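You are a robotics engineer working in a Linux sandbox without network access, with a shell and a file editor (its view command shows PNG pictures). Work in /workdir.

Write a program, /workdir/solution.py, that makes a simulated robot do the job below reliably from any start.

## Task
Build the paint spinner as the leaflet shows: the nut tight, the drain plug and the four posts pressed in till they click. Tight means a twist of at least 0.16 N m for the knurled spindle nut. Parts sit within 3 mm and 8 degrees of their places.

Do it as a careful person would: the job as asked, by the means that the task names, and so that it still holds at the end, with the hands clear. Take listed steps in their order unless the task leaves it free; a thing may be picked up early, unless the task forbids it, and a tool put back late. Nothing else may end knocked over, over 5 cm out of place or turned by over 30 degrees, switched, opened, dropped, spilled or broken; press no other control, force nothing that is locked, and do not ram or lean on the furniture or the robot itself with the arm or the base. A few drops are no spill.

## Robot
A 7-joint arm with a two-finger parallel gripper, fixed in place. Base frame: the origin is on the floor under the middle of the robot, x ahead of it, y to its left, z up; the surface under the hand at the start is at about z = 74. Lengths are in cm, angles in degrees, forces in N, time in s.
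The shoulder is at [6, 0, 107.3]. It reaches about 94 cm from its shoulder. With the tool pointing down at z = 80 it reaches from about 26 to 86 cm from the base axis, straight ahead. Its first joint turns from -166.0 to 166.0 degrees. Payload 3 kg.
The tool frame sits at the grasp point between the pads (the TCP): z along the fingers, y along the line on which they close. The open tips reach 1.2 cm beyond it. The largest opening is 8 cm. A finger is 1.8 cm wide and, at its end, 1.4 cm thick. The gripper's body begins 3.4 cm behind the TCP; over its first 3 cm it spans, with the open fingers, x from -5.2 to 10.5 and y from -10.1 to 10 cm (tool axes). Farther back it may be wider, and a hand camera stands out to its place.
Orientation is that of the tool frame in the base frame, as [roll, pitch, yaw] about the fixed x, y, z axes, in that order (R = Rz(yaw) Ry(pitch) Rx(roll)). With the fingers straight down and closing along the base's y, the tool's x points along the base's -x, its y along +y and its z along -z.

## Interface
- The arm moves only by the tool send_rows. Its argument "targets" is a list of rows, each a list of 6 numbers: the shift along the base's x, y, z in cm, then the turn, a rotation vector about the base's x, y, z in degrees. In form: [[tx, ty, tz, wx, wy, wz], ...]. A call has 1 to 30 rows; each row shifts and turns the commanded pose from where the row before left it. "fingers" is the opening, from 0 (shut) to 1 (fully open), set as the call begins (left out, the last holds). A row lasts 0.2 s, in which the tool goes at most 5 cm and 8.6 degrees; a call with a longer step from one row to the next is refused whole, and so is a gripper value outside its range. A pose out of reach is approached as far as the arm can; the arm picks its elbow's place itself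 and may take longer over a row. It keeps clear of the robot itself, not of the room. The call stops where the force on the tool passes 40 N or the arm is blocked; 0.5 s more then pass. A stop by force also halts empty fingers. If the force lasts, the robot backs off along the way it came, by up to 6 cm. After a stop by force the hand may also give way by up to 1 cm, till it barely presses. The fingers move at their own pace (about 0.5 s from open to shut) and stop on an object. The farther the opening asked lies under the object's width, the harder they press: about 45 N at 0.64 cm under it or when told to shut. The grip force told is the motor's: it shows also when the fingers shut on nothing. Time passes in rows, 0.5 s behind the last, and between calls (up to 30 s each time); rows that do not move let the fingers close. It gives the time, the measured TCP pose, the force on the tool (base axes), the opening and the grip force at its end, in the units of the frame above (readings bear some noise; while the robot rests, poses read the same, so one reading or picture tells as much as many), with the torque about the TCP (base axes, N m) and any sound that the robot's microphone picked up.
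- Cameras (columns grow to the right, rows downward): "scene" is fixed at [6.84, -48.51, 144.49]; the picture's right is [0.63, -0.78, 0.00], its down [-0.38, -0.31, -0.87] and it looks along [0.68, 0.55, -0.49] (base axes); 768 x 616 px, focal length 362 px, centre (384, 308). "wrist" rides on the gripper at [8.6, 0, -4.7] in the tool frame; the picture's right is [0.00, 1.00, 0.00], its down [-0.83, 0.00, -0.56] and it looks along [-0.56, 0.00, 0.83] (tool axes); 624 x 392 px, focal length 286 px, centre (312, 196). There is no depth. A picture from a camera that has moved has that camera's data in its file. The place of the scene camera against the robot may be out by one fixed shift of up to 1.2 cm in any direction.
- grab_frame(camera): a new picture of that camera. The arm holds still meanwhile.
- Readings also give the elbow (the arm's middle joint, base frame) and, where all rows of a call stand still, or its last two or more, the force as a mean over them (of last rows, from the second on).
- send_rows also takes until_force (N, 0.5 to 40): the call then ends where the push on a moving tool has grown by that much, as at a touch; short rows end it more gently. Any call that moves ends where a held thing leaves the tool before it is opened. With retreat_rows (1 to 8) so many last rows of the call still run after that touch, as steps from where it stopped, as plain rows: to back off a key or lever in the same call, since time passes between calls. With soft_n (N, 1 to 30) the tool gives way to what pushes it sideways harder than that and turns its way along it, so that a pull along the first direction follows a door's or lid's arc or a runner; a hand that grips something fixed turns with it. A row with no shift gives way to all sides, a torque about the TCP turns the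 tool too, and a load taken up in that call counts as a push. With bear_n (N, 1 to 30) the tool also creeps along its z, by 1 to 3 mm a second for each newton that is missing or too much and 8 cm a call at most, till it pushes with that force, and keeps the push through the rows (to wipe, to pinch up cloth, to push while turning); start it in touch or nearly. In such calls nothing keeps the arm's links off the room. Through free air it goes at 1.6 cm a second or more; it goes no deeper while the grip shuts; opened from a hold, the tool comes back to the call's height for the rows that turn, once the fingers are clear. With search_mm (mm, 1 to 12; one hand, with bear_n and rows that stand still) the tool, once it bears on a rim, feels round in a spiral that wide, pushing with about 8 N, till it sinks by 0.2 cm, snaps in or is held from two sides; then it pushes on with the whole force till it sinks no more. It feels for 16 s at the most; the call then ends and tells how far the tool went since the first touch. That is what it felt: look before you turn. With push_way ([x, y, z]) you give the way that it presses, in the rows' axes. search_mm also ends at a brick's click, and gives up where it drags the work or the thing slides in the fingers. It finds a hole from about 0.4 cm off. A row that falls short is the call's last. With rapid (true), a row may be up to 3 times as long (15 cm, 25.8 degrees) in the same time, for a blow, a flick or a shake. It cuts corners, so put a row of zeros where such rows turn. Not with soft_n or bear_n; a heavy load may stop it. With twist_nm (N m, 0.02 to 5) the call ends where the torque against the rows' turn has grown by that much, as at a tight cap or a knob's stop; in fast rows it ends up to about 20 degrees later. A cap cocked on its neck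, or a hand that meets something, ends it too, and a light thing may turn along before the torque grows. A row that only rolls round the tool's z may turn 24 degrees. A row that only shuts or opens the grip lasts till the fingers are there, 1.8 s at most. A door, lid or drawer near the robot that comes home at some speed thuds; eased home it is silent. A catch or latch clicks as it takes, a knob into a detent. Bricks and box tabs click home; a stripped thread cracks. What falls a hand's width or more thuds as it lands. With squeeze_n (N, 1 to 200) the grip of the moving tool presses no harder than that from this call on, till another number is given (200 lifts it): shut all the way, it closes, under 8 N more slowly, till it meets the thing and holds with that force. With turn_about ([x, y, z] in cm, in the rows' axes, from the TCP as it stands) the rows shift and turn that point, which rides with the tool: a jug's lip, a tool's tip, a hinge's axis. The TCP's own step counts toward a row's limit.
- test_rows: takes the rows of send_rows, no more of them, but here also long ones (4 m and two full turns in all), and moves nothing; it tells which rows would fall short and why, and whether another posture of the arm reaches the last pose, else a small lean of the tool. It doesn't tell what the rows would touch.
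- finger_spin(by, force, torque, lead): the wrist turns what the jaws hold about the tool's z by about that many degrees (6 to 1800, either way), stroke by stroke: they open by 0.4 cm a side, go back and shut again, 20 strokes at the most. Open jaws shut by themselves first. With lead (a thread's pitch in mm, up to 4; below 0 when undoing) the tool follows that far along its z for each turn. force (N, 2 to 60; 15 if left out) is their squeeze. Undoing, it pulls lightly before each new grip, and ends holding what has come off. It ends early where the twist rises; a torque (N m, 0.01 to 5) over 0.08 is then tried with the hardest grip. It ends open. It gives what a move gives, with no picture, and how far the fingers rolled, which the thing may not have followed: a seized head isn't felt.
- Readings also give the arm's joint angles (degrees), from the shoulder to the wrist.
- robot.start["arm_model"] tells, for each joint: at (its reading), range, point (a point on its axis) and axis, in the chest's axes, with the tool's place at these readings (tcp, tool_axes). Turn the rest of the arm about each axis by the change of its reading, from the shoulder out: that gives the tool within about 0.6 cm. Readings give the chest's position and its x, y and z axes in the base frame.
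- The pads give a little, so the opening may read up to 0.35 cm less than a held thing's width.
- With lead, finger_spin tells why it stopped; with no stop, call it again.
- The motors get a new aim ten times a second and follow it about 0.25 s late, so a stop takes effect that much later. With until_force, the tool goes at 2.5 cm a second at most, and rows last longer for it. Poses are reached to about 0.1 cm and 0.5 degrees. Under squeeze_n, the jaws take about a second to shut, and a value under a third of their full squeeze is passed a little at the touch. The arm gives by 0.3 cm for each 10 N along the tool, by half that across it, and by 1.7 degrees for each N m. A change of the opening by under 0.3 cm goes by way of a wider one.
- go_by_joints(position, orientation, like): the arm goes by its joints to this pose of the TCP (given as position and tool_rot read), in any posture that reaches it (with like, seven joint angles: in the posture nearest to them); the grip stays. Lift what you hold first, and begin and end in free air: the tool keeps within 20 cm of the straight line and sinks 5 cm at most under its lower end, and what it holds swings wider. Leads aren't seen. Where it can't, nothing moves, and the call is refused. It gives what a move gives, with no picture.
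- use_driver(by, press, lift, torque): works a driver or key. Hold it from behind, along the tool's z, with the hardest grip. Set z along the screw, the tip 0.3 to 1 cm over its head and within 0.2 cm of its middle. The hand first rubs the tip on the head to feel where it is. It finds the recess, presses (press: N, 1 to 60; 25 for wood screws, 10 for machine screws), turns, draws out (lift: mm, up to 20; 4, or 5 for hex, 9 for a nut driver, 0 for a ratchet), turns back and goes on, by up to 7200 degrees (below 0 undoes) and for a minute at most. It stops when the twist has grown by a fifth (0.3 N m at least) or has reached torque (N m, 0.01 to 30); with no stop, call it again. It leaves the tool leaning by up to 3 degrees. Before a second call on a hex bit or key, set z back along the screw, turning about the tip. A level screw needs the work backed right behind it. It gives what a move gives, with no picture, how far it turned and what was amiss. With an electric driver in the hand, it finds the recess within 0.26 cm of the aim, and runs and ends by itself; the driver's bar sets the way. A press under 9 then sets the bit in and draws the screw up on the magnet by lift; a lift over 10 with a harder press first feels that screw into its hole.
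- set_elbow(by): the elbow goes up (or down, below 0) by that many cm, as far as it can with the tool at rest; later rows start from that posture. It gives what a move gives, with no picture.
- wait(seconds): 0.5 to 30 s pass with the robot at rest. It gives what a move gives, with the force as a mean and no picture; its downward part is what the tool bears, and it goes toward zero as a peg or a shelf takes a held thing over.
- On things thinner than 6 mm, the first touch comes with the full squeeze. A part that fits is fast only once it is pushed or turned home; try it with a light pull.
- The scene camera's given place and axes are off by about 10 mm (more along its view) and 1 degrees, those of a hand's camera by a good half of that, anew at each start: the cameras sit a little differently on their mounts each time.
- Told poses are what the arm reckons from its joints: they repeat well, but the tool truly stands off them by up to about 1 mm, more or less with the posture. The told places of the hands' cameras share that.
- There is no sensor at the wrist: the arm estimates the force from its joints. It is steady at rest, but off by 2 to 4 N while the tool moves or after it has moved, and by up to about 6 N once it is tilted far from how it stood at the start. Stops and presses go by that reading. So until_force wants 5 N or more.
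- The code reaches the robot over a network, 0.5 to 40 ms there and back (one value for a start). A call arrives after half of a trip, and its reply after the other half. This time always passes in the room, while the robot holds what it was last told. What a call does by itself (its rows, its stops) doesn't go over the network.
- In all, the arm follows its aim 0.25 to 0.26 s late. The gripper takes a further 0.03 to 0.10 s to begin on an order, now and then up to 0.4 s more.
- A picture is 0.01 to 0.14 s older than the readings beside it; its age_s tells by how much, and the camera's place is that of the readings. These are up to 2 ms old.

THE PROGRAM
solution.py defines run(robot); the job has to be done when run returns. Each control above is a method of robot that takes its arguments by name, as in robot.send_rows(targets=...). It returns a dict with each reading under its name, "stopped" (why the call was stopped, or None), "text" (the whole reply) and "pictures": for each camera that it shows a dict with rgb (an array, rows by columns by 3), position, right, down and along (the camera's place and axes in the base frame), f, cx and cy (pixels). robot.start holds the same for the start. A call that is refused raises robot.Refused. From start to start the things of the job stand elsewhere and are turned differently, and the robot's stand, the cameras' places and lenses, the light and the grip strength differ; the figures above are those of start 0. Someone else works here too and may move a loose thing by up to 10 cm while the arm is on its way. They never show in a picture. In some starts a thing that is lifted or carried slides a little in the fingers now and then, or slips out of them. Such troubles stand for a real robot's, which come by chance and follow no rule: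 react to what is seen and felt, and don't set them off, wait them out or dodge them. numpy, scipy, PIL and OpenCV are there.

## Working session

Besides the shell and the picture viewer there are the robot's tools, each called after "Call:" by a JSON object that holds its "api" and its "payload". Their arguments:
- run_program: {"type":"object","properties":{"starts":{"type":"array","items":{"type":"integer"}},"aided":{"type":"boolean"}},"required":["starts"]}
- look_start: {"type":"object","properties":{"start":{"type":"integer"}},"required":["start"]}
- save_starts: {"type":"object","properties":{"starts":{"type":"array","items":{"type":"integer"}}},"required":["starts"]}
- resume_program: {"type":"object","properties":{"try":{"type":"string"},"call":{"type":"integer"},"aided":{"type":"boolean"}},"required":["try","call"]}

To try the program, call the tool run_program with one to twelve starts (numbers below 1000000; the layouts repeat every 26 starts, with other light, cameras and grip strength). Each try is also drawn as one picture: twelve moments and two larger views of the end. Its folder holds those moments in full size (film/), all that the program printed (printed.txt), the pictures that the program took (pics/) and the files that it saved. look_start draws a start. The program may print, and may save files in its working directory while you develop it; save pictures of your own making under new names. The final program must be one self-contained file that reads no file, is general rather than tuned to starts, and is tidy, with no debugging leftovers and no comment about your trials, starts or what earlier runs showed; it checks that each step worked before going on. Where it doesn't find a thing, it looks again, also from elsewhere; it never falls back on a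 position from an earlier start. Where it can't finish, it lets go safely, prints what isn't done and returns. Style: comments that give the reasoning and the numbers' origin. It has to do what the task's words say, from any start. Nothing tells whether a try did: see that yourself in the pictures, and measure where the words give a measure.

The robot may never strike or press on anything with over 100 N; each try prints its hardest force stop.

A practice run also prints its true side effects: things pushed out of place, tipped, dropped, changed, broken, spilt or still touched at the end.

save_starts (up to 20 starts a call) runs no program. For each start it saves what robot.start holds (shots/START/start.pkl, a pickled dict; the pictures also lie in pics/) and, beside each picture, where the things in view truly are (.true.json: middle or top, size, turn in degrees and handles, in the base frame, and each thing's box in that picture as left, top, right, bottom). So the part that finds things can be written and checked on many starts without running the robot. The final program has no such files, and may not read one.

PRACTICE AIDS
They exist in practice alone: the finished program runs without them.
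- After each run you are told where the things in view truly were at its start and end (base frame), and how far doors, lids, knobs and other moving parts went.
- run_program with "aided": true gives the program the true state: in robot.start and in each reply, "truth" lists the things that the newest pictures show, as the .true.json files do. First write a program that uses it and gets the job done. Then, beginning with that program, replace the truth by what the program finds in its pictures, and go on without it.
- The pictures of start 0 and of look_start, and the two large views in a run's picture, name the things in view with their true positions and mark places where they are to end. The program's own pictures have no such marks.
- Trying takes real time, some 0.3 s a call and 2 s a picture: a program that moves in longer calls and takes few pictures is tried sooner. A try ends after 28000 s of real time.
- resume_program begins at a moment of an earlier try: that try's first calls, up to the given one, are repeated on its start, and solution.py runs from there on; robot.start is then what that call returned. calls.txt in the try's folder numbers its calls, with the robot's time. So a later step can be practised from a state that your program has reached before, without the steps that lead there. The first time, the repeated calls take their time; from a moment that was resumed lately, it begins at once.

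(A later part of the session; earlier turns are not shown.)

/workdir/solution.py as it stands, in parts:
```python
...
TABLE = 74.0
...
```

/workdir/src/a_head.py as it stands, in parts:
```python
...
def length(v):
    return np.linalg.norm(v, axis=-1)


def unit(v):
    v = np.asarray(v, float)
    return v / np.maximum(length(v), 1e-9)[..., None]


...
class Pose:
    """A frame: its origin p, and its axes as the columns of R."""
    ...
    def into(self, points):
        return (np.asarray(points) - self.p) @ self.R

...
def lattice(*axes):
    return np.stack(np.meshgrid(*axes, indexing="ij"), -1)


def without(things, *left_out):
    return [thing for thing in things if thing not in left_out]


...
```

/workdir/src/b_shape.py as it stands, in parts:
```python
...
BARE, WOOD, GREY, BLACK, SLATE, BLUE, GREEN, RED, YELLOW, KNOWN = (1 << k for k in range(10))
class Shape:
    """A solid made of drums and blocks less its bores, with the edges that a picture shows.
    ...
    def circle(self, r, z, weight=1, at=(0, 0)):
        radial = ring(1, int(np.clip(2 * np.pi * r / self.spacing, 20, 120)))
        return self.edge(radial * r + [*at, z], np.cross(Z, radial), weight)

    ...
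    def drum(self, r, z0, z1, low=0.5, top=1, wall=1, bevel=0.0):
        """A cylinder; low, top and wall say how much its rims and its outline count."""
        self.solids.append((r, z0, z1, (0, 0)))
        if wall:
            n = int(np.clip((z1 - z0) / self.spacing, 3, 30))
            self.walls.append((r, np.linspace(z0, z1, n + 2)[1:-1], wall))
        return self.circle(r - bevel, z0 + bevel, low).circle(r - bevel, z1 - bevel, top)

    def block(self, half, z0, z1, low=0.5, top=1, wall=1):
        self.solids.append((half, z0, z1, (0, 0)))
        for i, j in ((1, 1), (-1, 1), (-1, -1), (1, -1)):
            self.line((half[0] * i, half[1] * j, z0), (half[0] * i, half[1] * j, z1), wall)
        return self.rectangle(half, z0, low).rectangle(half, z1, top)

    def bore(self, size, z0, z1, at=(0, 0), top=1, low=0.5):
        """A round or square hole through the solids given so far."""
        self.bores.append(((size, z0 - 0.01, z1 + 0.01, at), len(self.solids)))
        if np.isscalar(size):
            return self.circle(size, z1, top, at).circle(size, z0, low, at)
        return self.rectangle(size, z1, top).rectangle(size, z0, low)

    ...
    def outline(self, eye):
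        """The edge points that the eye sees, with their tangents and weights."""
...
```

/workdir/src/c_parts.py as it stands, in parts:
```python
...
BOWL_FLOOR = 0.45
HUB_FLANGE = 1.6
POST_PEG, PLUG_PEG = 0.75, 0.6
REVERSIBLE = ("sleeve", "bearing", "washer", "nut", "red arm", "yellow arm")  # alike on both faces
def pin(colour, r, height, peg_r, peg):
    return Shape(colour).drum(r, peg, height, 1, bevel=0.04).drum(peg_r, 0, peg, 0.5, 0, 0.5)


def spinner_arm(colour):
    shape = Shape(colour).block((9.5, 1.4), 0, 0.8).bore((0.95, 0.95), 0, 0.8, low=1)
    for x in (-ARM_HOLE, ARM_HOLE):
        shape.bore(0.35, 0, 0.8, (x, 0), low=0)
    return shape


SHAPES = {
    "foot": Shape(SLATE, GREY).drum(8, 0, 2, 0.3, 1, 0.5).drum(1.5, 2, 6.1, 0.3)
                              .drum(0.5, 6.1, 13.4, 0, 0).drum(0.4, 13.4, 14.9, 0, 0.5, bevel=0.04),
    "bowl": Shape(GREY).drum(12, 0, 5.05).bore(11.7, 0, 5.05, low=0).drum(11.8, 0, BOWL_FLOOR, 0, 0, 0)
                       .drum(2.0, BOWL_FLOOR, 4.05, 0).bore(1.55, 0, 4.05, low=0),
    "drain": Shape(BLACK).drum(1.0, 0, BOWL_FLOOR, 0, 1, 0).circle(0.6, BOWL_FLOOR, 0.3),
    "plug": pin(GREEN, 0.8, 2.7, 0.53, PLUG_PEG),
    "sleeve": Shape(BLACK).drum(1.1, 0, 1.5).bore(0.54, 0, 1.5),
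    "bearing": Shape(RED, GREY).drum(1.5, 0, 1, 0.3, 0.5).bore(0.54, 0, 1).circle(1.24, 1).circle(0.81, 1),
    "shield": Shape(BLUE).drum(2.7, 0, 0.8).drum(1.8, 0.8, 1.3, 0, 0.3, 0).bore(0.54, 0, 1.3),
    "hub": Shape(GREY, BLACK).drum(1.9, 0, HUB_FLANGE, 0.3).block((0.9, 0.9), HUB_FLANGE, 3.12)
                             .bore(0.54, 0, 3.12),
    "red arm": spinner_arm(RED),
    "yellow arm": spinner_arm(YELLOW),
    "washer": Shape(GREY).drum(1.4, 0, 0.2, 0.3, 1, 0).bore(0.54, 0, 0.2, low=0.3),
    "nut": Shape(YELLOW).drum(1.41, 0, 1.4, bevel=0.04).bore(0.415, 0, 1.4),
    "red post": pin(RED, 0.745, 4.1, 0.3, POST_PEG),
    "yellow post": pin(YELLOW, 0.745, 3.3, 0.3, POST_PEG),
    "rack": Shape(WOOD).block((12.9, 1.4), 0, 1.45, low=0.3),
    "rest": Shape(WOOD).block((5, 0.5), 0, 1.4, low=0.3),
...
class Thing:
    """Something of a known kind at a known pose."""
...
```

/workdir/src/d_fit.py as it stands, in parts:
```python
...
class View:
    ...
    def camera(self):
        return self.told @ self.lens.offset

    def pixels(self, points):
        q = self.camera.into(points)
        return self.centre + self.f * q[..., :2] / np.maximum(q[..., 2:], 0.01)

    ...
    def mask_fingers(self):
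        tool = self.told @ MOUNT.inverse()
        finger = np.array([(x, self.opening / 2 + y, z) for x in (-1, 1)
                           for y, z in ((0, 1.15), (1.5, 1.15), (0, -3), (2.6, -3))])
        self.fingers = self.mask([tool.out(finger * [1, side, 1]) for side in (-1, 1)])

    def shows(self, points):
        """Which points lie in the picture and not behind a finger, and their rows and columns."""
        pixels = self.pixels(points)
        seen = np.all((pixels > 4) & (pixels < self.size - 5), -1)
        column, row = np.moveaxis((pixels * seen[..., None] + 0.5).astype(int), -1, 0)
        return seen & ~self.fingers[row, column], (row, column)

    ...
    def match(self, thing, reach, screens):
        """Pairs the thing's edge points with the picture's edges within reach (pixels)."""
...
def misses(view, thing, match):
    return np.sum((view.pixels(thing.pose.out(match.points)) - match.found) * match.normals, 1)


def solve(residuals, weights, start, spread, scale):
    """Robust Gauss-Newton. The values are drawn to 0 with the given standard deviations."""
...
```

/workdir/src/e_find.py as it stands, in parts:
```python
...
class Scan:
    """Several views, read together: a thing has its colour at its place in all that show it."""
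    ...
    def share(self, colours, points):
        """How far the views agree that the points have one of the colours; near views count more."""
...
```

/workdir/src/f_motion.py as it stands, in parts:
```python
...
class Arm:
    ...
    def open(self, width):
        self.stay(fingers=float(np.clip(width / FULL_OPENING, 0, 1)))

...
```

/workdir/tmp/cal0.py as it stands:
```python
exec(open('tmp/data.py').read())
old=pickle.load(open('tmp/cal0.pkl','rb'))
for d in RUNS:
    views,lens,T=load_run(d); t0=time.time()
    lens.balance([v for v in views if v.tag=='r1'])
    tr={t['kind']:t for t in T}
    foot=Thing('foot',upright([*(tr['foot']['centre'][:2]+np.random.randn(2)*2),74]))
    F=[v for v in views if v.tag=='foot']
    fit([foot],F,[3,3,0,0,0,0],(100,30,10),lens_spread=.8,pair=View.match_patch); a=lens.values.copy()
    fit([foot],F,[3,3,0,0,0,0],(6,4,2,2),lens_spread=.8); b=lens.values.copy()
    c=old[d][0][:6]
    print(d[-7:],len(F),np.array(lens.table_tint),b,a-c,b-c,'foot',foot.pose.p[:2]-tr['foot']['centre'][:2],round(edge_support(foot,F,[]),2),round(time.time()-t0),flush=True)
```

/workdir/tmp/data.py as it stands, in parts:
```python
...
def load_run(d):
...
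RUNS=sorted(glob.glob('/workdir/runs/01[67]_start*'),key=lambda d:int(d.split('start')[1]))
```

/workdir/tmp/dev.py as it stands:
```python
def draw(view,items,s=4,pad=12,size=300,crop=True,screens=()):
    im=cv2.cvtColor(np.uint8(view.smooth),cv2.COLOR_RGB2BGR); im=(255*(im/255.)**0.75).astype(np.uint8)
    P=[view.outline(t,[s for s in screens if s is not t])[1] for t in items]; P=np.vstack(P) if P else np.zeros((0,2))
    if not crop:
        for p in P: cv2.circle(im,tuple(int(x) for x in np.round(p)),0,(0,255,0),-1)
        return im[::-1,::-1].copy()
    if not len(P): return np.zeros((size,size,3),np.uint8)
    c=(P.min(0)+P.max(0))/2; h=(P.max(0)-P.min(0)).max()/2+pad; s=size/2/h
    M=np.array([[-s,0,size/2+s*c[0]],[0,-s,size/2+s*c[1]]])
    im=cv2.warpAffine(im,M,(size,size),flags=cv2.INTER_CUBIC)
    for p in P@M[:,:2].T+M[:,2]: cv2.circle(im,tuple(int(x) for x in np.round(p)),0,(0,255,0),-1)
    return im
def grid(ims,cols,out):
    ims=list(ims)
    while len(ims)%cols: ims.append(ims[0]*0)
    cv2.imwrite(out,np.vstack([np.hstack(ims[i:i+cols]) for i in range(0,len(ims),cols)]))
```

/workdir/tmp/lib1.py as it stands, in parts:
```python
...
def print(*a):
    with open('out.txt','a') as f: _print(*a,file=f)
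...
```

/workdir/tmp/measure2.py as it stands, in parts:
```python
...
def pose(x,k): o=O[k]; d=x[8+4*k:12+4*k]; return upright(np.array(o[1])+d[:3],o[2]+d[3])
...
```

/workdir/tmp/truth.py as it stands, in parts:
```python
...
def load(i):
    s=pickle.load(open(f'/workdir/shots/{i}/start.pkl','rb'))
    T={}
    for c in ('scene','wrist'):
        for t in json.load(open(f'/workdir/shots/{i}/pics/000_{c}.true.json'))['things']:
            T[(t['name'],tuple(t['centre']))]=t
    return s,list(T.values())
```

View /workdir/tmp/a.png

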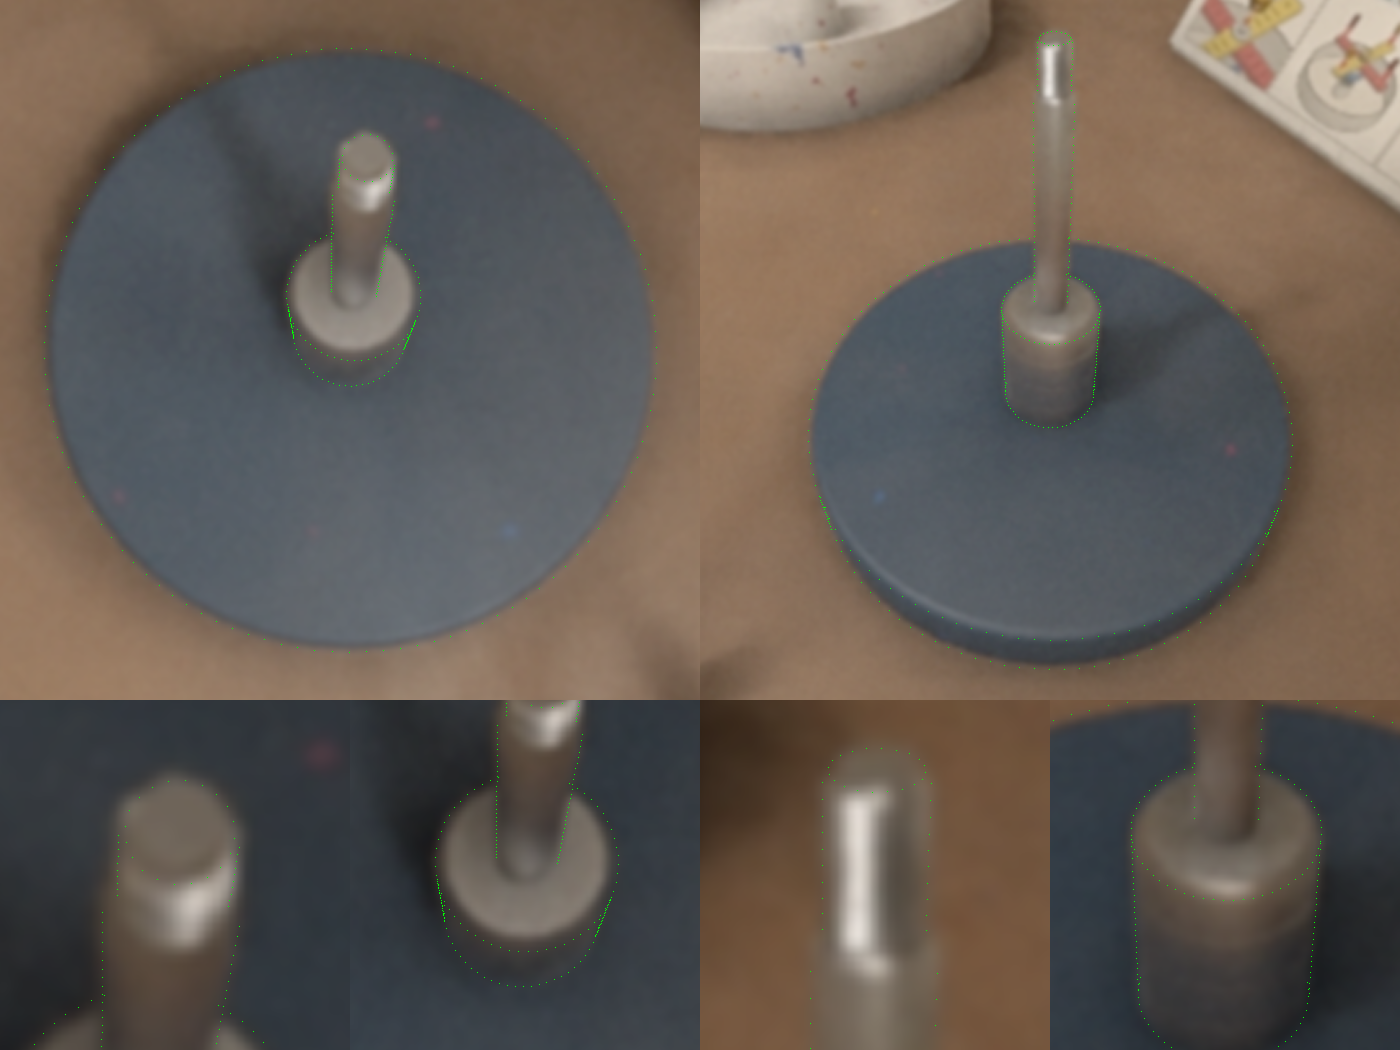

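```bash
cd /workdir && cat > tmp/dims.py <<'EOF'
exec(open('tmp/data.py').read())
cal=pickle.load(open('tmp/cal0.pkl','rb'))
data=[]
for d in RUNS:
    if d.endswith(('start4','start11')): continue
    views,lens,T=load_run(d); c,th=cal[d]; lens.set(c[:6]); things=[Thing(k,Pose(p,R)) for k,p,R in th]
    views=[v for v in views if v.tag!='r1']
    for v in views: v.mask_fingers()
    fit(things,views,[1,1,0,0,0,3],(3,2),things,lens_spread=.8)
    print(d[-7:],lens.values-c[:6],flush=True)
    cal[d]=(lens.values,[(t.kind,t.pose.p,t.pose.R) for t in things])
    for v in views:
        for t in things:
            if length(t.centre-v.camera.p)>38: continue
            m=v.match(t,2.5,without(things,t))
            if not m.clear.any(): continue
            r0=misses(v,t,m); rad=unit(m.points*[1,1,0])
            Jr=(misses(v,t,m._replace(points=m.points+.01*rad))-r0)/.01; Jz=(misses(v,t,m._replace(points=m.points+.01*Z))-r0)/.01
            for i,p in enumerate(m.points):
                if 'arm' in t.kind: key=(t.kind,0,round(p[2],2)) if p[2] in(0,.8) else None
                elif t.kind=='hub' and 0.6<length(p[:2])<1.5: key=None
                else: key=(t.kind,round(length(p[:2]),2),'wall' if abs(Jz[i])<1e-3 else round(p[2],2))
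                if key: data.append((key,r0[i],Jr[i],Jz[i],m.clear[i]))
pickle.dump(cal,open('tmp/cal0.pkl','wb'))
G={}
for k,*x in data: G.setdefault(k,[]).append(x)
for k,x in sorted(G.items(),key=str):
    x=np.array(x)
    if len(x)<60: continue
    v=np.zeros(2)
    for _ in range(10):
        r=x[:,0]+x[:,1:3]@v; w=x[:,3]/(1+(r/1)**2)**2; J=x[:,1:3].T
        v-=np.linalg.solve((J*w)@J.T+np.eye(2)*10,(J*w)@r+10*v)
    print(k[0],float(k[1]),k[2],len(x),'dr,dz',np.round(v,3).tolist(),'clear %.2f mad %.2f'%(x[:,3].mean(),np.median(abs(r))))
EOF
python - <<'EOF'
s=open('src/c_parts.py').read()
s=s.replace("drum(8, 0, 2, 0.3, 1, 0.5).drum(1.5, 2, 6.1, 0.3)","drum(8, 0, 2, 0.3, 1, 0.5, bevel=0.08).drum(1.5, 2, 6.2, 0, 0.3, bevel=0.08)")
open('src/c_parts.py','w').write(s)
EOF
python tmp/dims.py
```

```text
_start0 [-0.01 -0.02  0.01 -0.04  0.02 -0.01]
_start1 [ 0.01  0.01  0.    0.02 -0.01 -0.01]
_start2 [ 0.   -0.02  0.01  0.01 -0.01  0.  ]
_start3 [-0.02  0.03 -0.    0.06  0.05 -0.02]
_start5 [ 0.02 -0.02  0.01 -0.02 -0.04 -0.01]
_start7 [-0.02  0.01  0.01  0.03  0.02  0.  ]
start10 [ 0.01 -0.01  0.01  0.02 -0.   -0.01]
start13 [-0.    0.    0.03  0.02  0.02 -0.02]
start16 [-0.    0.03  0.01  0.06 -0.    0.01]
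start18 [ 0.02  0.02 -0.    0.05 -0.03 -0.02]
bearing 0.54 0.0 388 dr,dz [-0.006, 0.052] clear 0.95 mad 0.47
bearing 0.54 1.0 1011 dr,dz [-0.024, -0.011] clear 1.00 mad 0.22
bearing 0.81 1.0 1530 dr,dz [-0.009, 0.014] clear 0.95 mad 0.27
bearing 1.24 1.0 2398 dr,dz [-0.008, 0.017] clear 1.00 mad 0.22
bearing 1.5 wall 573 dr,dz [-0.009, 0.0] clear 0.98 mad 0.37
bearing 1.5 0.0 1836 dr,dz [-0.004, 0.036] clear 0.91 mad 0.44
bearing 1.5 1.0 2918 dr,dz [0.004, -0.024] clear 0.97 mad 0.30
bowl 1.55 4.05 1407 dr,dz [0.016, -0.007] clear 1.00 mad 0.13
bowl 11.7 5.05 1729 dr,dz [-0.032, -0.019] clear 0.95 mad 0.23
bowl 12.0 wall 951 dr,dz [0.004, 0.0] clear 1.00 mad 0.15
bowl 12.0 0.0 740 dr,dz [-0.011, 0.385] clear 1.00 mad 0.16
bowl 12.0 5.05 1711 dr,dz [-0.004, -0.014] clear 0.95 mad 0.17
bowl 2.0 wall 1056 dr,dz [0.013, 0.0] clear 0.95 mad 0.17
bowl 2.0 4.05 1826 dr,dz [0.001, -0.026] clear 0.72 mad 0.22
foot 0.36 14.86 1462 dr,dz [0.01, -0.031] clear 0.95 mad 0.53
foot 0.4 wall 1492 dr,dz [0.007, 0.0] clear 0.93 mad 0.45
foot 0.5 wall 5485 dr,dz [-0.003, 0.0] clear 0.93 mad 0.30
foot 1.5 wall 5901 dr,dz [-0.006, -0.0] clear 0.94 mad 0.27
foot 8.0 wall 1947 dr,dz [-0.009, 0.0] clear 1.00 mad 0.24
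hub 0.54 0.0 94 dr,dz [-0.008, -0.04] clear 0.98 mad 0.59
hub 0.54 3.12 1193 dr,dz [-0.007, 0.018] clear 1.00 mad 0.22
hub 1.9 wall 1098 dr,dz [-0.016, 0.0] clear 0.97 mad 0.33
hub 1.9 0.0 2627 dr,dz [-0.009, 0.043] clear 0.75 mad 0.45
hub 1.9 1.6 4053 dr,dz [0.003, -0.02] clear 1.00 mad 0.17
nut 0.42 0.0 251 dr,dz [-0.032, 0.186] clear 0.91 mad 0.66
nut 0.42 1.4 1288 dr,dz [-0.012, 0.022] clear 1.00 mad 0.18
nut 1.37 0.04 2026 dr,dz [0.023, 0.078] clear 0.98 mad 0.33
nut 1.37 1.36 3631 dr,dz [0.03, -0.066] clear 1.00 mad 0.31
nut 1.41 wall 1173 dr,dz [-0.02, -0.0] clear 0.98 mad 0.51
plug 0.53 0.0 583 dr,dz [0.13, 0.326] clear 0.96 mad 0.48
plug 0.76 0.64 1049 dr,dz [0.025, -0.102] clear 0.99 mad 0.23
plug 0.76 2.66 1679 dr,dz [0.006, -0.032] clear 1.00 mad 0.31
plug 0.8 wall 1570 dr,dz [-0.013, -0.0] clear 1.00 mad 0.19
red arm 0.0 0.0 6479 dr,dz [0.013, 0.069] clear 0.98 mad 0.37
red arm 0.0 0.8 14620 dr,dz [-0.004, -0.007] clear 1.00 mad 0.23
red post 0.3 wall 152 dr,dz [0.004, 0.0] clear 0.87 mad 1.29
red post 0.3 0.0 1003 dr,dz [-0.005, 0.15] clear 0.93 mad 0.67
red post 0.7 0.79 1905 dr,dz [0.008, -0.077] clear 0.99 mad 0.28
red post 0.7 4.06 2928 dr,dz [0.005, -0.044] clear 1.00 mad 0.30
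red post 0.74 wall 3865 dr,dz [-0.025, 0.0] clear 1.00 mad 0.24
red post 0.75 wall 814 dr,dz [-0.027, -0.0] clear 1.00 mad 0.25
shield 0.54 0.0 234 dr,dz [-0.037, 0.129] clear 0.91 mad 0.51
shield 0.54 1.3 1157 dr,dz [-0.027, 0.014] clear 1.00 mad 0.19
shield 1.8 1.3 3883 dr,dz [-0.004, 0.015] clear 0.78 mad 0.27
shield 2.7 wall 523 dr,dz [0.002, 0.0] clear 1.00 mad 0.26
shield 2.7 0.0 3220 dr,dz [-0.011, 0.023] clear 0.99 mad 0.29
shield 2.7 0.8 5805 dr,dz [0.009, 0.0] clear 1.00 mad 0.16
sleeve 0.54 0.0 237 dr,dz [-0.016, 0.155] clear 0.87 mad 0.81
sleeve 0.54 1.5 1080 dr,dz [-0.017, 0.001] clear 1.00 mad 0.19
sleeve 1.1 wall 1025 dr,dz [-0.012, 0.0] clear 0.99 mad 0.23
sleeve 1.1 0.0 1437 dr,dz [-0.017, 0.058] clear 0.98 mad 0.20
sleeve 1.1 1.5 2292 dr,dz [-0.005, -0.023] clear 1.00 mad 0.22
washer 0.54 0.0 1067 dr,dz [-0.008, 0.187] clear 1.00 mad 0.24
washer 0.54 0.2 1257 dr,dz [-0.001, 0.006] clear 1.00 mad 0.21
washer 1.4 0.0 2807 dr,dz [-0.007, 0.171] clear 0.99 mad 0.25
washer 1.4 0.2 3272 dr,dz [-0.007, -0.0] clear 1.00 mad 0.22
yellow arm 0.0 0.0 3775 dr,dz [0.007, 0.06] clear 0.97 mad 0.30
yellow arm 0.0 0.8 8578 dr,dz [-0.001, -0.005] clear 1.00 mad 0.20
yellow post 0.3 wall 137 dr,dz [0.039, 0.0] clear 0.85 mad 0.98
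yellow post 0.3 0.0 944 dr,dz [-0.006, 0.138] clear 0.91 mad 0.85
yellow post 0.7 0.79 1602 dr,dz [0.037, -0.046] clear 0.99 mad 0.25
yellow post 0.7 3.26 2419 dr,dz [0.011, -0.01] clear 1.00 mad 0.26
yellow post 0.74 wall 2317 dr,dz [-0.008, -0.0] clear 1.00 mad 0.24
yellow post 0.75 wall 654 dr,dz [-0.007, 0.0] clear 1.00 mad 0.24
```

```bash
cd /workdir && python - <<'EOF'
s=open('src/c_parts.py').read()
a=s.index("SHAPES = {"); b=s.index('    "rack"')
s=s[:a]+'''SHAPES = {
    "foot": Shape(SLATE, GREY).drum(7.92, 0.1, 1.9, 0.3, 1, 0).drum(1.5, 1.9, 6.0, 0, 0)
                              .drum(0.5, 6.0, 13.4, 0, 0).drum(0.4, 13.4, 14.9, 0, 0.5, bevel=0.05),
    "bowl": Shape(GREY).drum(12, 0.4, 5.03).bore(11.67, 0, 5.03, low=0).drum(11.8, 0, BOWL_FLOOR, 0, 0, 0)
                       .drum(2.0, BOWL_FLOOR, 4.03, 0).bore(1.56, 0, 4.03, low=0),
    "drain": Shape(BLACK).drum(1.0, 0, BOWL_FLOOR, 0, 1, 0).circle(0.6, BOWL_FLOOR, 0.3),
    "plug": pin(GREEN, 0.8, 2.7, 0.53, PLUG_PEG),
    "sleeve": Shape(BLACK).drum(1.09, 0, 1.5).bore(BORE, 0, 1.5),
    "bearing": Shape(RED, GREY).drum(1.5, 0, 1, 0.3, 0.5).bore(BORE, 0, 1).circle(1.23, 1).circle(0.8, 1),
    "shield": Shape(BLUE).drum(2.7, 0, 0.8).drum(1.8, 0.8, 1.3, 0, 0.5, 0).bore(BORE, 0, 1.3),
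    "hub": Shape(GREY, BLACK).drum(1.9, 0, HUB_FLANGE, 0.3).block((0.9, 0.9), HUB_FLANGE, 3.13)
                             .bore(BORE, 0, 3.13),
    "red arm": spinner_arm(RED),
    "yellow arm": spinner_arm(YELLOW),
    "washer": Shape(GREY).drum(1.4, 0, 0.2, 0, 1, 0).bore(0.54, 0, 0.2, low=0),
    "nut": Shape(YELLOW).drum(1.41, 0, 1.4, bevel=0.04).bore(0.4, 0, 1.4),
    "red post": pin(RED, 0.735, 4.1, 0.3, POST_PEG),
    "yellow post": pin(YELLOW, 0.745, 3.3, 0.3, POST_PEG),
'''+s[b:]
s=s.replace("POST_PEG, PLUG_PEG = 0.75, 0.6","BORE = 0.52\nPOST_PEG, PLUG_PEG = 0.7, 0.5")
s=s.replace(".drum(peg_r, 0, peg, 0.5, 0, 0.5)",".drum(peg_r, 0, peg, 0.2, 0, 0.5)")
open('src/c_parts.py','w').write(s)
s=open('src/b_shape.py').read()
s=s.replace("at=(0, 0), top=1, low=0.5):","at=(0, 0), top=1, low=0.2):")
open('src/b_shape.py','w').write(s)
EOF
export OMP_NUM_THREADS=1 OPENBLAS_NUM_THREADS=1; (python tmp/dims.py | grep -E "foot|start" > tmp/o1.txt; python tmp/cal0.py > tmp/o2.txt); cat tmp/o1.txt tmp/o2.txt
```

```text
_start0 [-0.  0.  0.  0.  0.  0.]
_start1 [-0.   -0.   -0.   -0.01 -0.    0.  ]
_start2 [ 0.   -0.    0.   -0.01 -0.01  0.  ]
_start3 [ 0.   -0.    0.01 -0.   -0.01 -0.  ]
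_start5 [ 0.    0.    0.01  0.01 -0.   -0.  ]
_start7 [ 0.    0.    0.    0.01 -0.    0.  ]
start10 [ 0.  0.  0.  0. -0. -0.]
start13 [ 0. -0.  0. -0. -0. -0.]
start16 [ 0.    0.    0.    0.01 -0.01 -0.  ]
start18 [-0. -0.  0. -0. -0. -0.]
foot 0.35 14.85 1462 dr,dz [0.012, -0.007] clear 0.95 mad 0.53
foot 0.4 wall 1492 dr,dz [0.005, 0.0] clear 0.92 mad 0.50
foot 0.5 wall 5496 dr,dz [-0.003, -0.0] clear 0.93 mad 0.36
foot 1.5 wall 5705 dr,dz [-0.006, 0.0] clear 0.93 mad 0.27
foot 7.92 0.1 4201 dr,dz [0.054, 0.11] clear 1.00 mad 0.24
foot 7.92 1.9 12542 dr,dz [0.016, -0.012] clear 1.00 mad 0.32
_start0 6 [0.25 0.26 4.68] [ 0.17  0.06 -0.53 -0.19 -0.13  0.38] [ 0.11 -0.32 -0.32 -0.74 -0.13 -0.26] [ 0.1  -0.04  0.04 -0.06 -0.24  0.23] foot [ 0.03 -0.05] 0.9 0
_start1 6 [0.23 0.25 4.64] [-0.54 -0.15  0.16 -0.33 -0.31 -0.19] [ 0.02 -0.27 -0.34 -0.64 -0.04 -0.13] [ 0.09 -0.02  0.02 -0.05 -0.2   0.12] foot [ 0.02 -0.07] 0.88 0
_start2 6 [0.29 0.31 4.56] [ 0.45 -0.19  1.34 -0.13  0.02  0.02] [-0.1  -0.14 -0.32 -0.43  0.17 -0.04] [ 0.   -0.02  0.08 -0.06 -0.03  0.04] foot [-0.   -0.09] 0.86 0
_start3 6 [0.37 0.35 4.48] [-0.34  0.28  0.35  0.06 -0.07 -0.12] [-0.15 -0.22 -0.35 -0.52  0.27 -0.21] [ 0.01 -0.02  0.06 -0.02 -0.03 -0.  ] foot [-0.1   0.01] 0.89 0
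_start4 6 [0.32 0.3  4.5 ] [-0.03 -0.12  2.2  -0.06 -0.39  1.32] [ 1.29 -1.25  0.98 -1.96 -0.73  0.43] [ 1.24 -1.1   1.33 -1.55 -0.67  0.81] foot [-0.08 -0.04] 0.88 0
_start5 6 [0.21 0.24 4.6 ] [ 0.01  0.28 -0.17  0.13 -0.07  0.6 ] [ 0.22 -0.26 -0.31 -0.61 -0.36 -0.29] [ 0.04 -0.06  0.07 -0.09 -0.12  0.22] foot [0.06 0.12] 0.88 0
_start7 6 [0.29 0.3  4.61] [ 0.37  0.12 -0.22  0.16  0.25  0.21] [ 0.06 -0.26 -0.32 -0.61 -0.02 -0.44] [ 0.04 -0.02  0.08 -0.04 -0.1   0.09] foot [ 0.   -0.06] 0.88 0
start10 6 [0.26 0.23 4.61] [ 0.41 -0.16 -1.32 -0.13 -0.31  1.05] [ 0.1  -0.19 -0.31 -0.47 -0.15 -0.33] [ 0.09  0.02  0.07  0.02 -0.21  0.21] foot [-0.01 -0.01] 0.9 0
start11 6 [0.18 0.19 4.6 ] [ 0.37 -0.1  -0.24 -0.59 -0.77  0.1 ] [-0.04 -0.08 -0.3  -0.3   0.15 -0.37] [ 0.09 -0.03  0.05 -0.03 -0.24  0.23] foot [-0.01 -0.03] 0.86 0
start13 6 [0.28 0.28 4.72] [ 0.07 -0.62 -0.12 -0.04 -0.11  0.24] [-0.01 -0.2  -0.32 -0.47  0.05 -0.31] [ 0.01  0.01  0.11  0.02 -0.05  0.08] foot [-0.01  0.02] 0.86 0
start16 6 [0.28 0.29 4.61] [ 0.15 -0.15  0.01 -0.34 -0.29  0.25] [ 0.26 -0.13 -0.29 -0.37 -0.5   0.16] [ 0.12 -0.04  0.1  -0.08 -0.33  0.61] foot [0.07 0.11] 0.86 0
start18 6 [0.29 0.34 4.59] [-0.21  0.38 -0.88  0.27 -0.77  0.78] [-0.04 -0.33 -0.37 -0.72  0.08 -0.1 ] [ 0.07 -0.02  0.08 -0.05 -0.17  0.25] foot [-0.01 -0.01] 0.88 0
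```

```bash
cd /workdir && sed -i 's/drum(7.92, 0.1, 1.9, 0.3, 1, 0)/drum(7.95, 0.2, 1.88, 0.3, 1, 0)/; s/drum(1.5, 1.9, 6.0, 0, 0)/drum(1.5, 0, 6.0, 0, 0)/' src/c_parts.py && python - <<'EOF'
s=open('tmp/det.py').read()
s=s.replace("    for v in views: v.mask_fingers()\n","    for v in views: v.mask_fingers()\n    fit([foot],S+F,[3,3,0,0,0,0],(5,3,2),lens_spread=.8)\n")
open('tmp/det.py','w').write(s)
EOF
export OMP_NUM_THREADS=1 OPENBLAS_NUM_THREADS=1; (python tmp/det.py 0 1 2 3 4 5 > tmp/o1.txt 2>&1 &  python tmp/det.py 7 10 11 13 16 18 > tmp/o2.txt 2>&1; wait); cat tmp/o1.txt tmp/o2.txt | sed 's/ [01]s//g; s/.workdir.runs.016_//'
```

```text
start0 foot spot off [-2.03 -0.95  0.  ]
 | bowl 0.83 | rack 0.93 | red arm 0.93 | yellow arm 0.95 | rest 0.84 | rest MISSING | block 0.76 | shield 0.91 | hub 0.87 | plug 0.93 | sleeve 0.87 | nut 0.92 | red post 0.95 | red post 0.94 | yellow post 0.93 | yellow post 0.93 | bearing 0.79 | washer 0.98 11
start1 foot spot off [-2.12 -1.43  0.  ]
 | bowl 0.83 | rack 0.91 | red arm 0.94 | yellow arm 0.95 | rest 0.85 | rest 0.82 | block 0.66 | shield 0.91 | hub 0.88 | plug 0.90 | sleeve 0.92 | nut 0.88 | red post 0.93 | red post 0.85 2s [e 0.71 tilt 90/90] | yellow post 0.91 | yellow post 0.91 | bearing 0.65 [e 0.09 tilt 178/0] | washer 0.97 14
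start2 foot spot off [-1.   -0.91  0.  ]
 | bowl MISSING | rack 0.89 | red arm 0.89 | yellow arm 0.86 2s [e 0.10 tilt 28/29] | rest 0.71 | rest 0.76 | block 0.61 2s | shield 0.90 | hub 0.69 3s | plug 0.91 | sleeve 0.71 | nut 0.88 | red post 0.94 | red post 0.94 | yellow post 0.91 | yellow post 0.76 [e 0.15 tilt 89/90] | bearing 0.52 | washer 0.95 17
start3 foot spot off [-1.9  -0.02  0.  ]
 | bowl 0.83 | rack 0.85 | red arm 0.95 | yellow arm 0.92 [e 0.14 tilt 4/5] | rest 0.70 | rest 0.59 | block 0.70 | shield 0.94 | hub 0.84 | plug 0.94 | sleeve 0.62 2s [e 0.24 tilt 180/0] | nut 0.91 | red post 0.92 | red post 0.92 | yellow post 0.92 | yellow post 0.92 | bearing 0.57 | washer 0.86 14
start4 foot spot off [-0.92  0.04  0.  ]
 | bowl MISSING | rack 0.80 | red arm 0.88 | yellow arm 0.84 2s [e 0.06 tilt 37/38] | rest 0.82 | rest 0.70 | block 0.72 | shield 0.86 | hub 0.73 | plug 0.86 | sleeve 0.64 2s | nut 0.89 | red post 0.93 | red post 0.82 | yellow post 0.84 | yellow post 0.91 | bearing MISSING | washer 0.85 16
start5 foot spot off [-1.56  0.98  0.  ]
 | bowl MISSING | rack 0.93 | red arm 0.89 | yellow arm 0.85 2s [e 0.10 tilt 35/36] | rest 0.88 | rest 0.81 | block 0.56 | shield 0.92 | hub 0.86 | plug 0.95 | sleeve 0.96 | nut 0.91 | red post 0.96 | red post 0.91 | yellow post 0.92 | yellow post 0.92 | bearing 0.65 | washer 0.93 [e 0.09 tilt 29/28] 12
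start7 foot spot off [-2.   -0.94  0.  ]
 | bowl MISSING | rack 0.87 | red arm 0.92 | yellow arm 0.94 | rest 0.81 | rest 0.63 | block MISSING | shield 0.91 | hub 0.87 | plug 0.95 | sleeve 0.95 | nut 0.88 | red post 0.89 | red post 0.93 | yellow post 0.91 | yellow post 0.94 | bearing 0.74 | washer MISSING 15
start10 foot spot off [-3.   -0.99  0.  ]
 | bowl 0.88 | rack 0.87 | red arm 0.95 [e 0.03 tilt 6/6] | yellow arm 0.94 | rest 0.90 | rest 0.88 | block 0.66 | shield 0.91 | hub 0.87 | plug 0.94 | sleeve 0.91 | nut 0.93 | red post 0.93 | red post 0.95 | yellow post 0.93 | yellow post 0.94 | bearing MISSING | washer 0.96 12
start11 foot spot off [-2.98 -0.97  0.  ]
 | bowl 0.85 | rack 0.87 | red arm 0.91 | yellow arm 0.92 | rest 0.82 | rest 0.75 | block 0.65 | shield 0.87 | hub 0.81 | plug 0.93 | sleeve 0.94 | nut 0.90 | red post 0.93 | red post 0.92 | yellow post 0.95 | yellow post 0.82 [e 0.10 tilt 89/90] | bearing MISSING | washer 0.93 11
start13 foot spot off [-1.1 -0.5  0. ]
 | bowl MISSING | rack 0.76 | red arm 0.93 | yellow arm 0.91 | rest 0.76 | rest 0.54 | block 0.64 | shield 0.91 | hub 0.86 | plug 0.92 | sleeve MISSING | nut 0.82 | red post 0.92 | red post 0.92 | yellow post 0.91 | yellow post 0.92 | bearing MISSING | washer 0.93 16
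start16 foot spot off [-1.57  1.    0.  ]
 | bowl MISSING | rack 0.87 | red arm 0.94 | yellow arm 0.91 | rest 0.83 | rest 0.80 | block 0.68 | shield 0.92 | hub 0.53 3s | plug 0.94 | sleeve 0.81 | nut 0.91 | red post 0.73 [e 0.26 tilt 64/64] | red post 0.92 | yellow post 0.93 | yellow post 0.94 | bearing MISSING | washer 0.91 17
start18 foot spot off [-2.99  0.01  0.  ]
 | bowl MISSING | rack 0.89 | red arm 0.93 | yellow arm 0.90 | rest 0.77 | rest 0.73 | block 0.67 | shield 0.91 | hub 0.88 | plug 0.95 | sleeve 0.97 | nut 0.90 | red post 0.86 [e 0.12 tilt 91/90] | red post 0.94 | yellow post 0.92 | yellow post 0.95 | bearing MISSING | washer 0.97 12
```

```bash
cd /workdir && cat >> tmp/data.py <<'EOF'
PAL={0:(255,0,255),BARE:(60,80,110),WOOD:(150,200,255),GREY:(200,200,200),BLACK:(0,0,0),SLATE:(130,90,50),BLUE:(255,80,0),GREEN:(0,200,0),RED:(0,0,255),YELLOW:(0,255,255),KNOWN:(90,130,90)}
def labels(c):
    im=np.zeros((*c.shape,3),np.uint8)
    for k,v in PAL.items(): im[c==k]=v
    return im
def crop(v,p,half,size=200,lab=False,things=()):
    im=labels(v.colours) if lab else cv2.cvtColor(np.uint8(255*(v.smooth/255)**.75),cv2.COLOR_RGB2BGR)
    p=np.array(p,float); c=v.pixels(p); s=size/2/(half*v.f/v.camera.into(p)[2]); M=np.array([[-s,0,size/2+s*c[0]],[0,-s,size/2+s*c[1]]])
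    im=cv2.warpAffine(im,M,(size,size),flags=cv2.INTER_NEAREST if lab else cv2.INTER_CUBIC)
    for t in things:
        for q in v.outline(t,without(things,t))[1]@M[:,:2].T+M[:,2]: cv2.circle(im,tuple(int(x) for x in np.round(q)),0,(0,255,0),-1)
    return im
def load_det(n):
    d=[r for r in RUNS if r.endswith('start%d'%n)][0]; views,lens,T=load_run(d)
    val,lens.table_tint,th=pickle.load(open('tmp/det_%d.pkl'%n,'rb')); lens.set(val)
    for v in views: v.mask_fingers()
    return views,lens,T,[Thing(k,Pose(p,R)) for k,p,R in th]
EOF
cat > tmp/v.py <<'EOF'
exec(open('tmp/data.py').read())
ims=[]
for n,kind,tilt in [(13,'sleeve',0),(7,'washer',0),(1,'red post',80),(16,'bearing',0),(4,'bearing',0),(16,'hub',0),(3,'sleeve',0)]:
    views,lens,T,things=load_det(n); p=[t for t in T if t['kind']==kind and t['tilt']>=tilt][0]; print(n,p['tilt']); p=np.array(p['centre'])
    V=sorted([v for v in views if v.shows(p)[0]],key=lambda v:length(v.camera.p-p))
    V=V[:2]+[v for v in V[2:] if len(v.tag)==2][:2]
    for v in V: ims+=[crop(v,p,4),crop(v,p,4,lab=True)]
grid(ims,8,'tmp/a.png')
EOF
python tmp/v.py
```

```text
13 0
7 46
1 90
16 0
4 0
16 0
3 0
```

View /workdir/tmp/a.png

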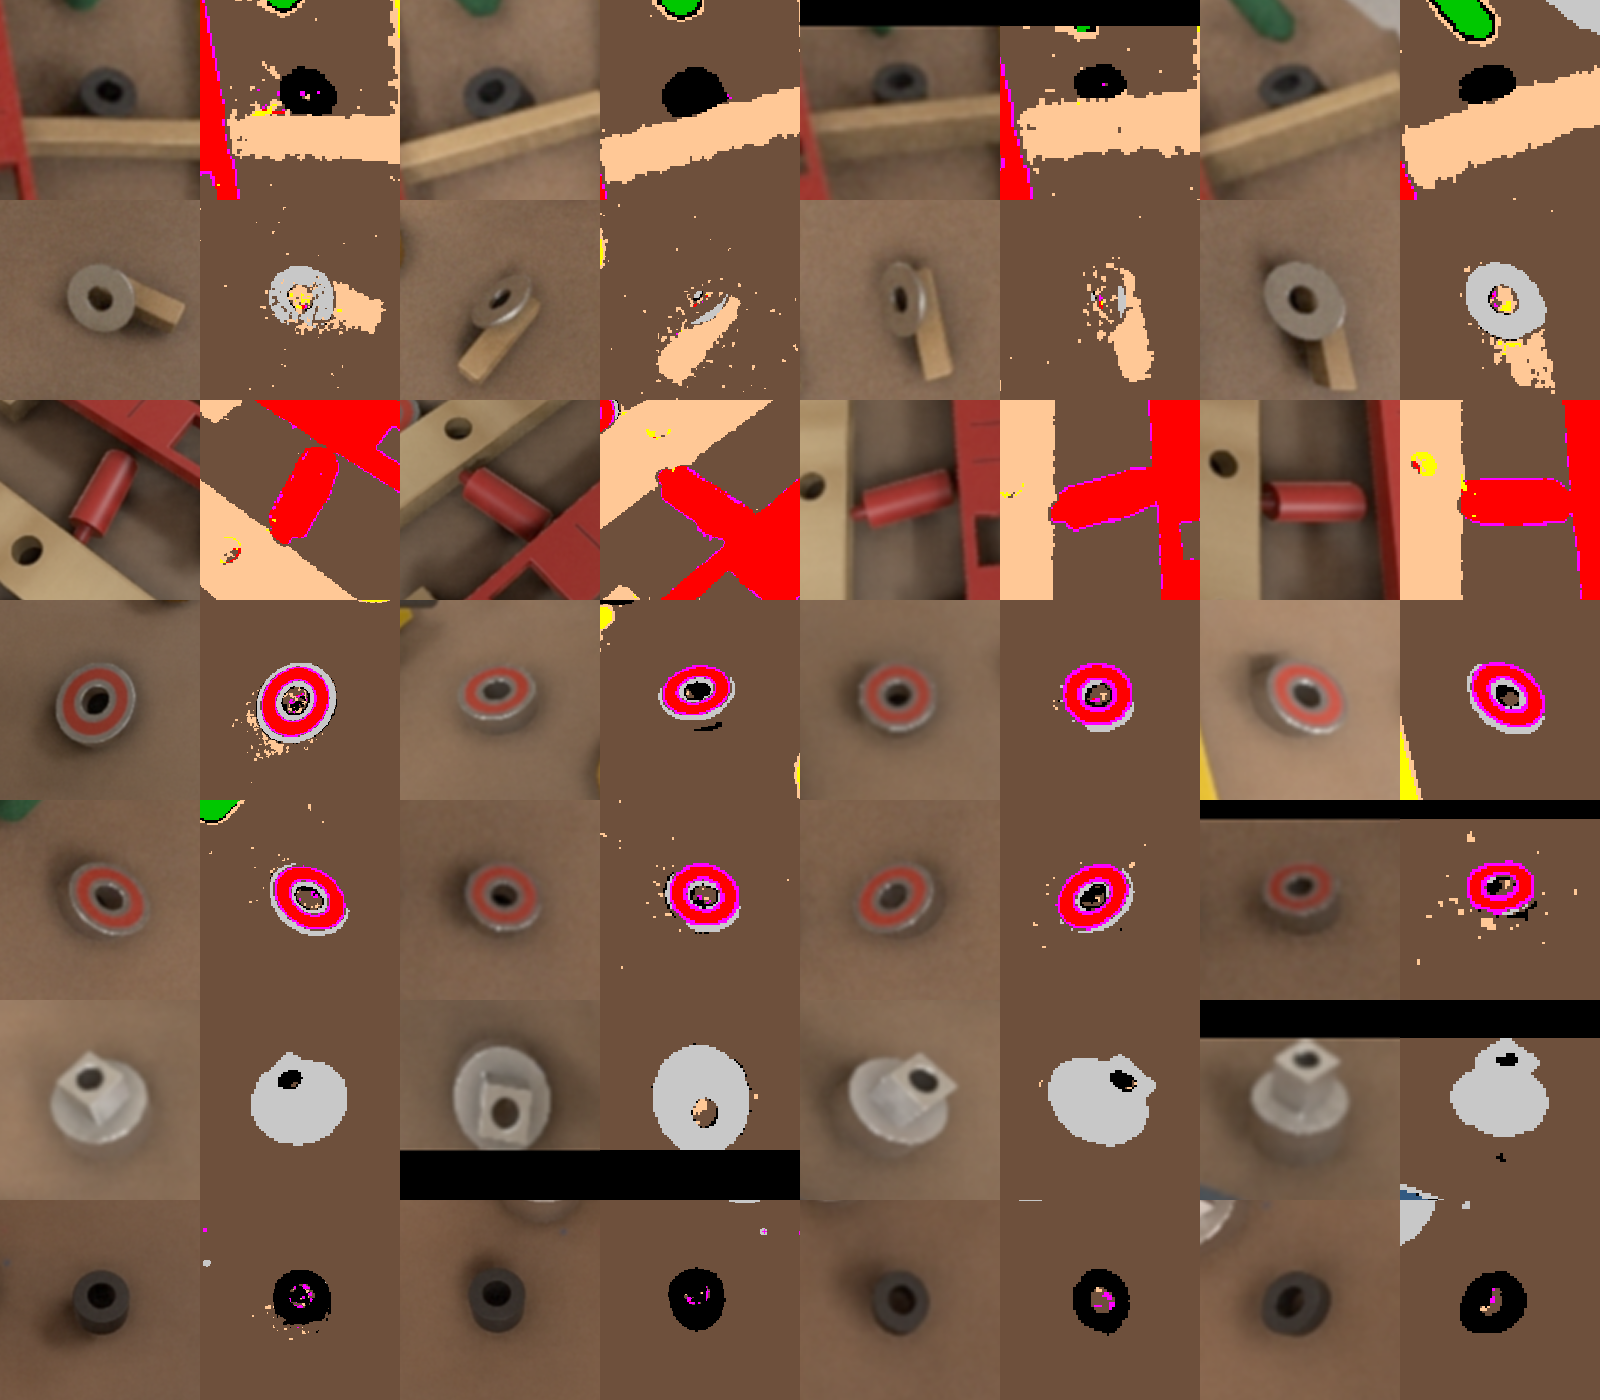

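```bash
cd /workdir && cat > tmp/v.py <<'EOF'
exec(open('tmp/data.py').read())
ims=[]
area=lattice(np.arange(-20,120,.5),np.arange(-110,110,.5),[TABLE])[:,:,0]
for n in (0,1,3,4,5,11,13,16,18):
    views,lens,T,things=load_det(n); sc=Scan([v for v in views if len(v.tag)==2 or v.tag=='foot'],[])
    ims.append(np.uint8(255*np.dstack([sc.share(GREY,area),sc.share(GREEN|WOOD|SLATE,area),sc.share(BARE,area)]))[::-1,::-1])
grid(ims,3,'tmp/a.png')
EOF
python tmp/v.py
```

```text
(no output)
```

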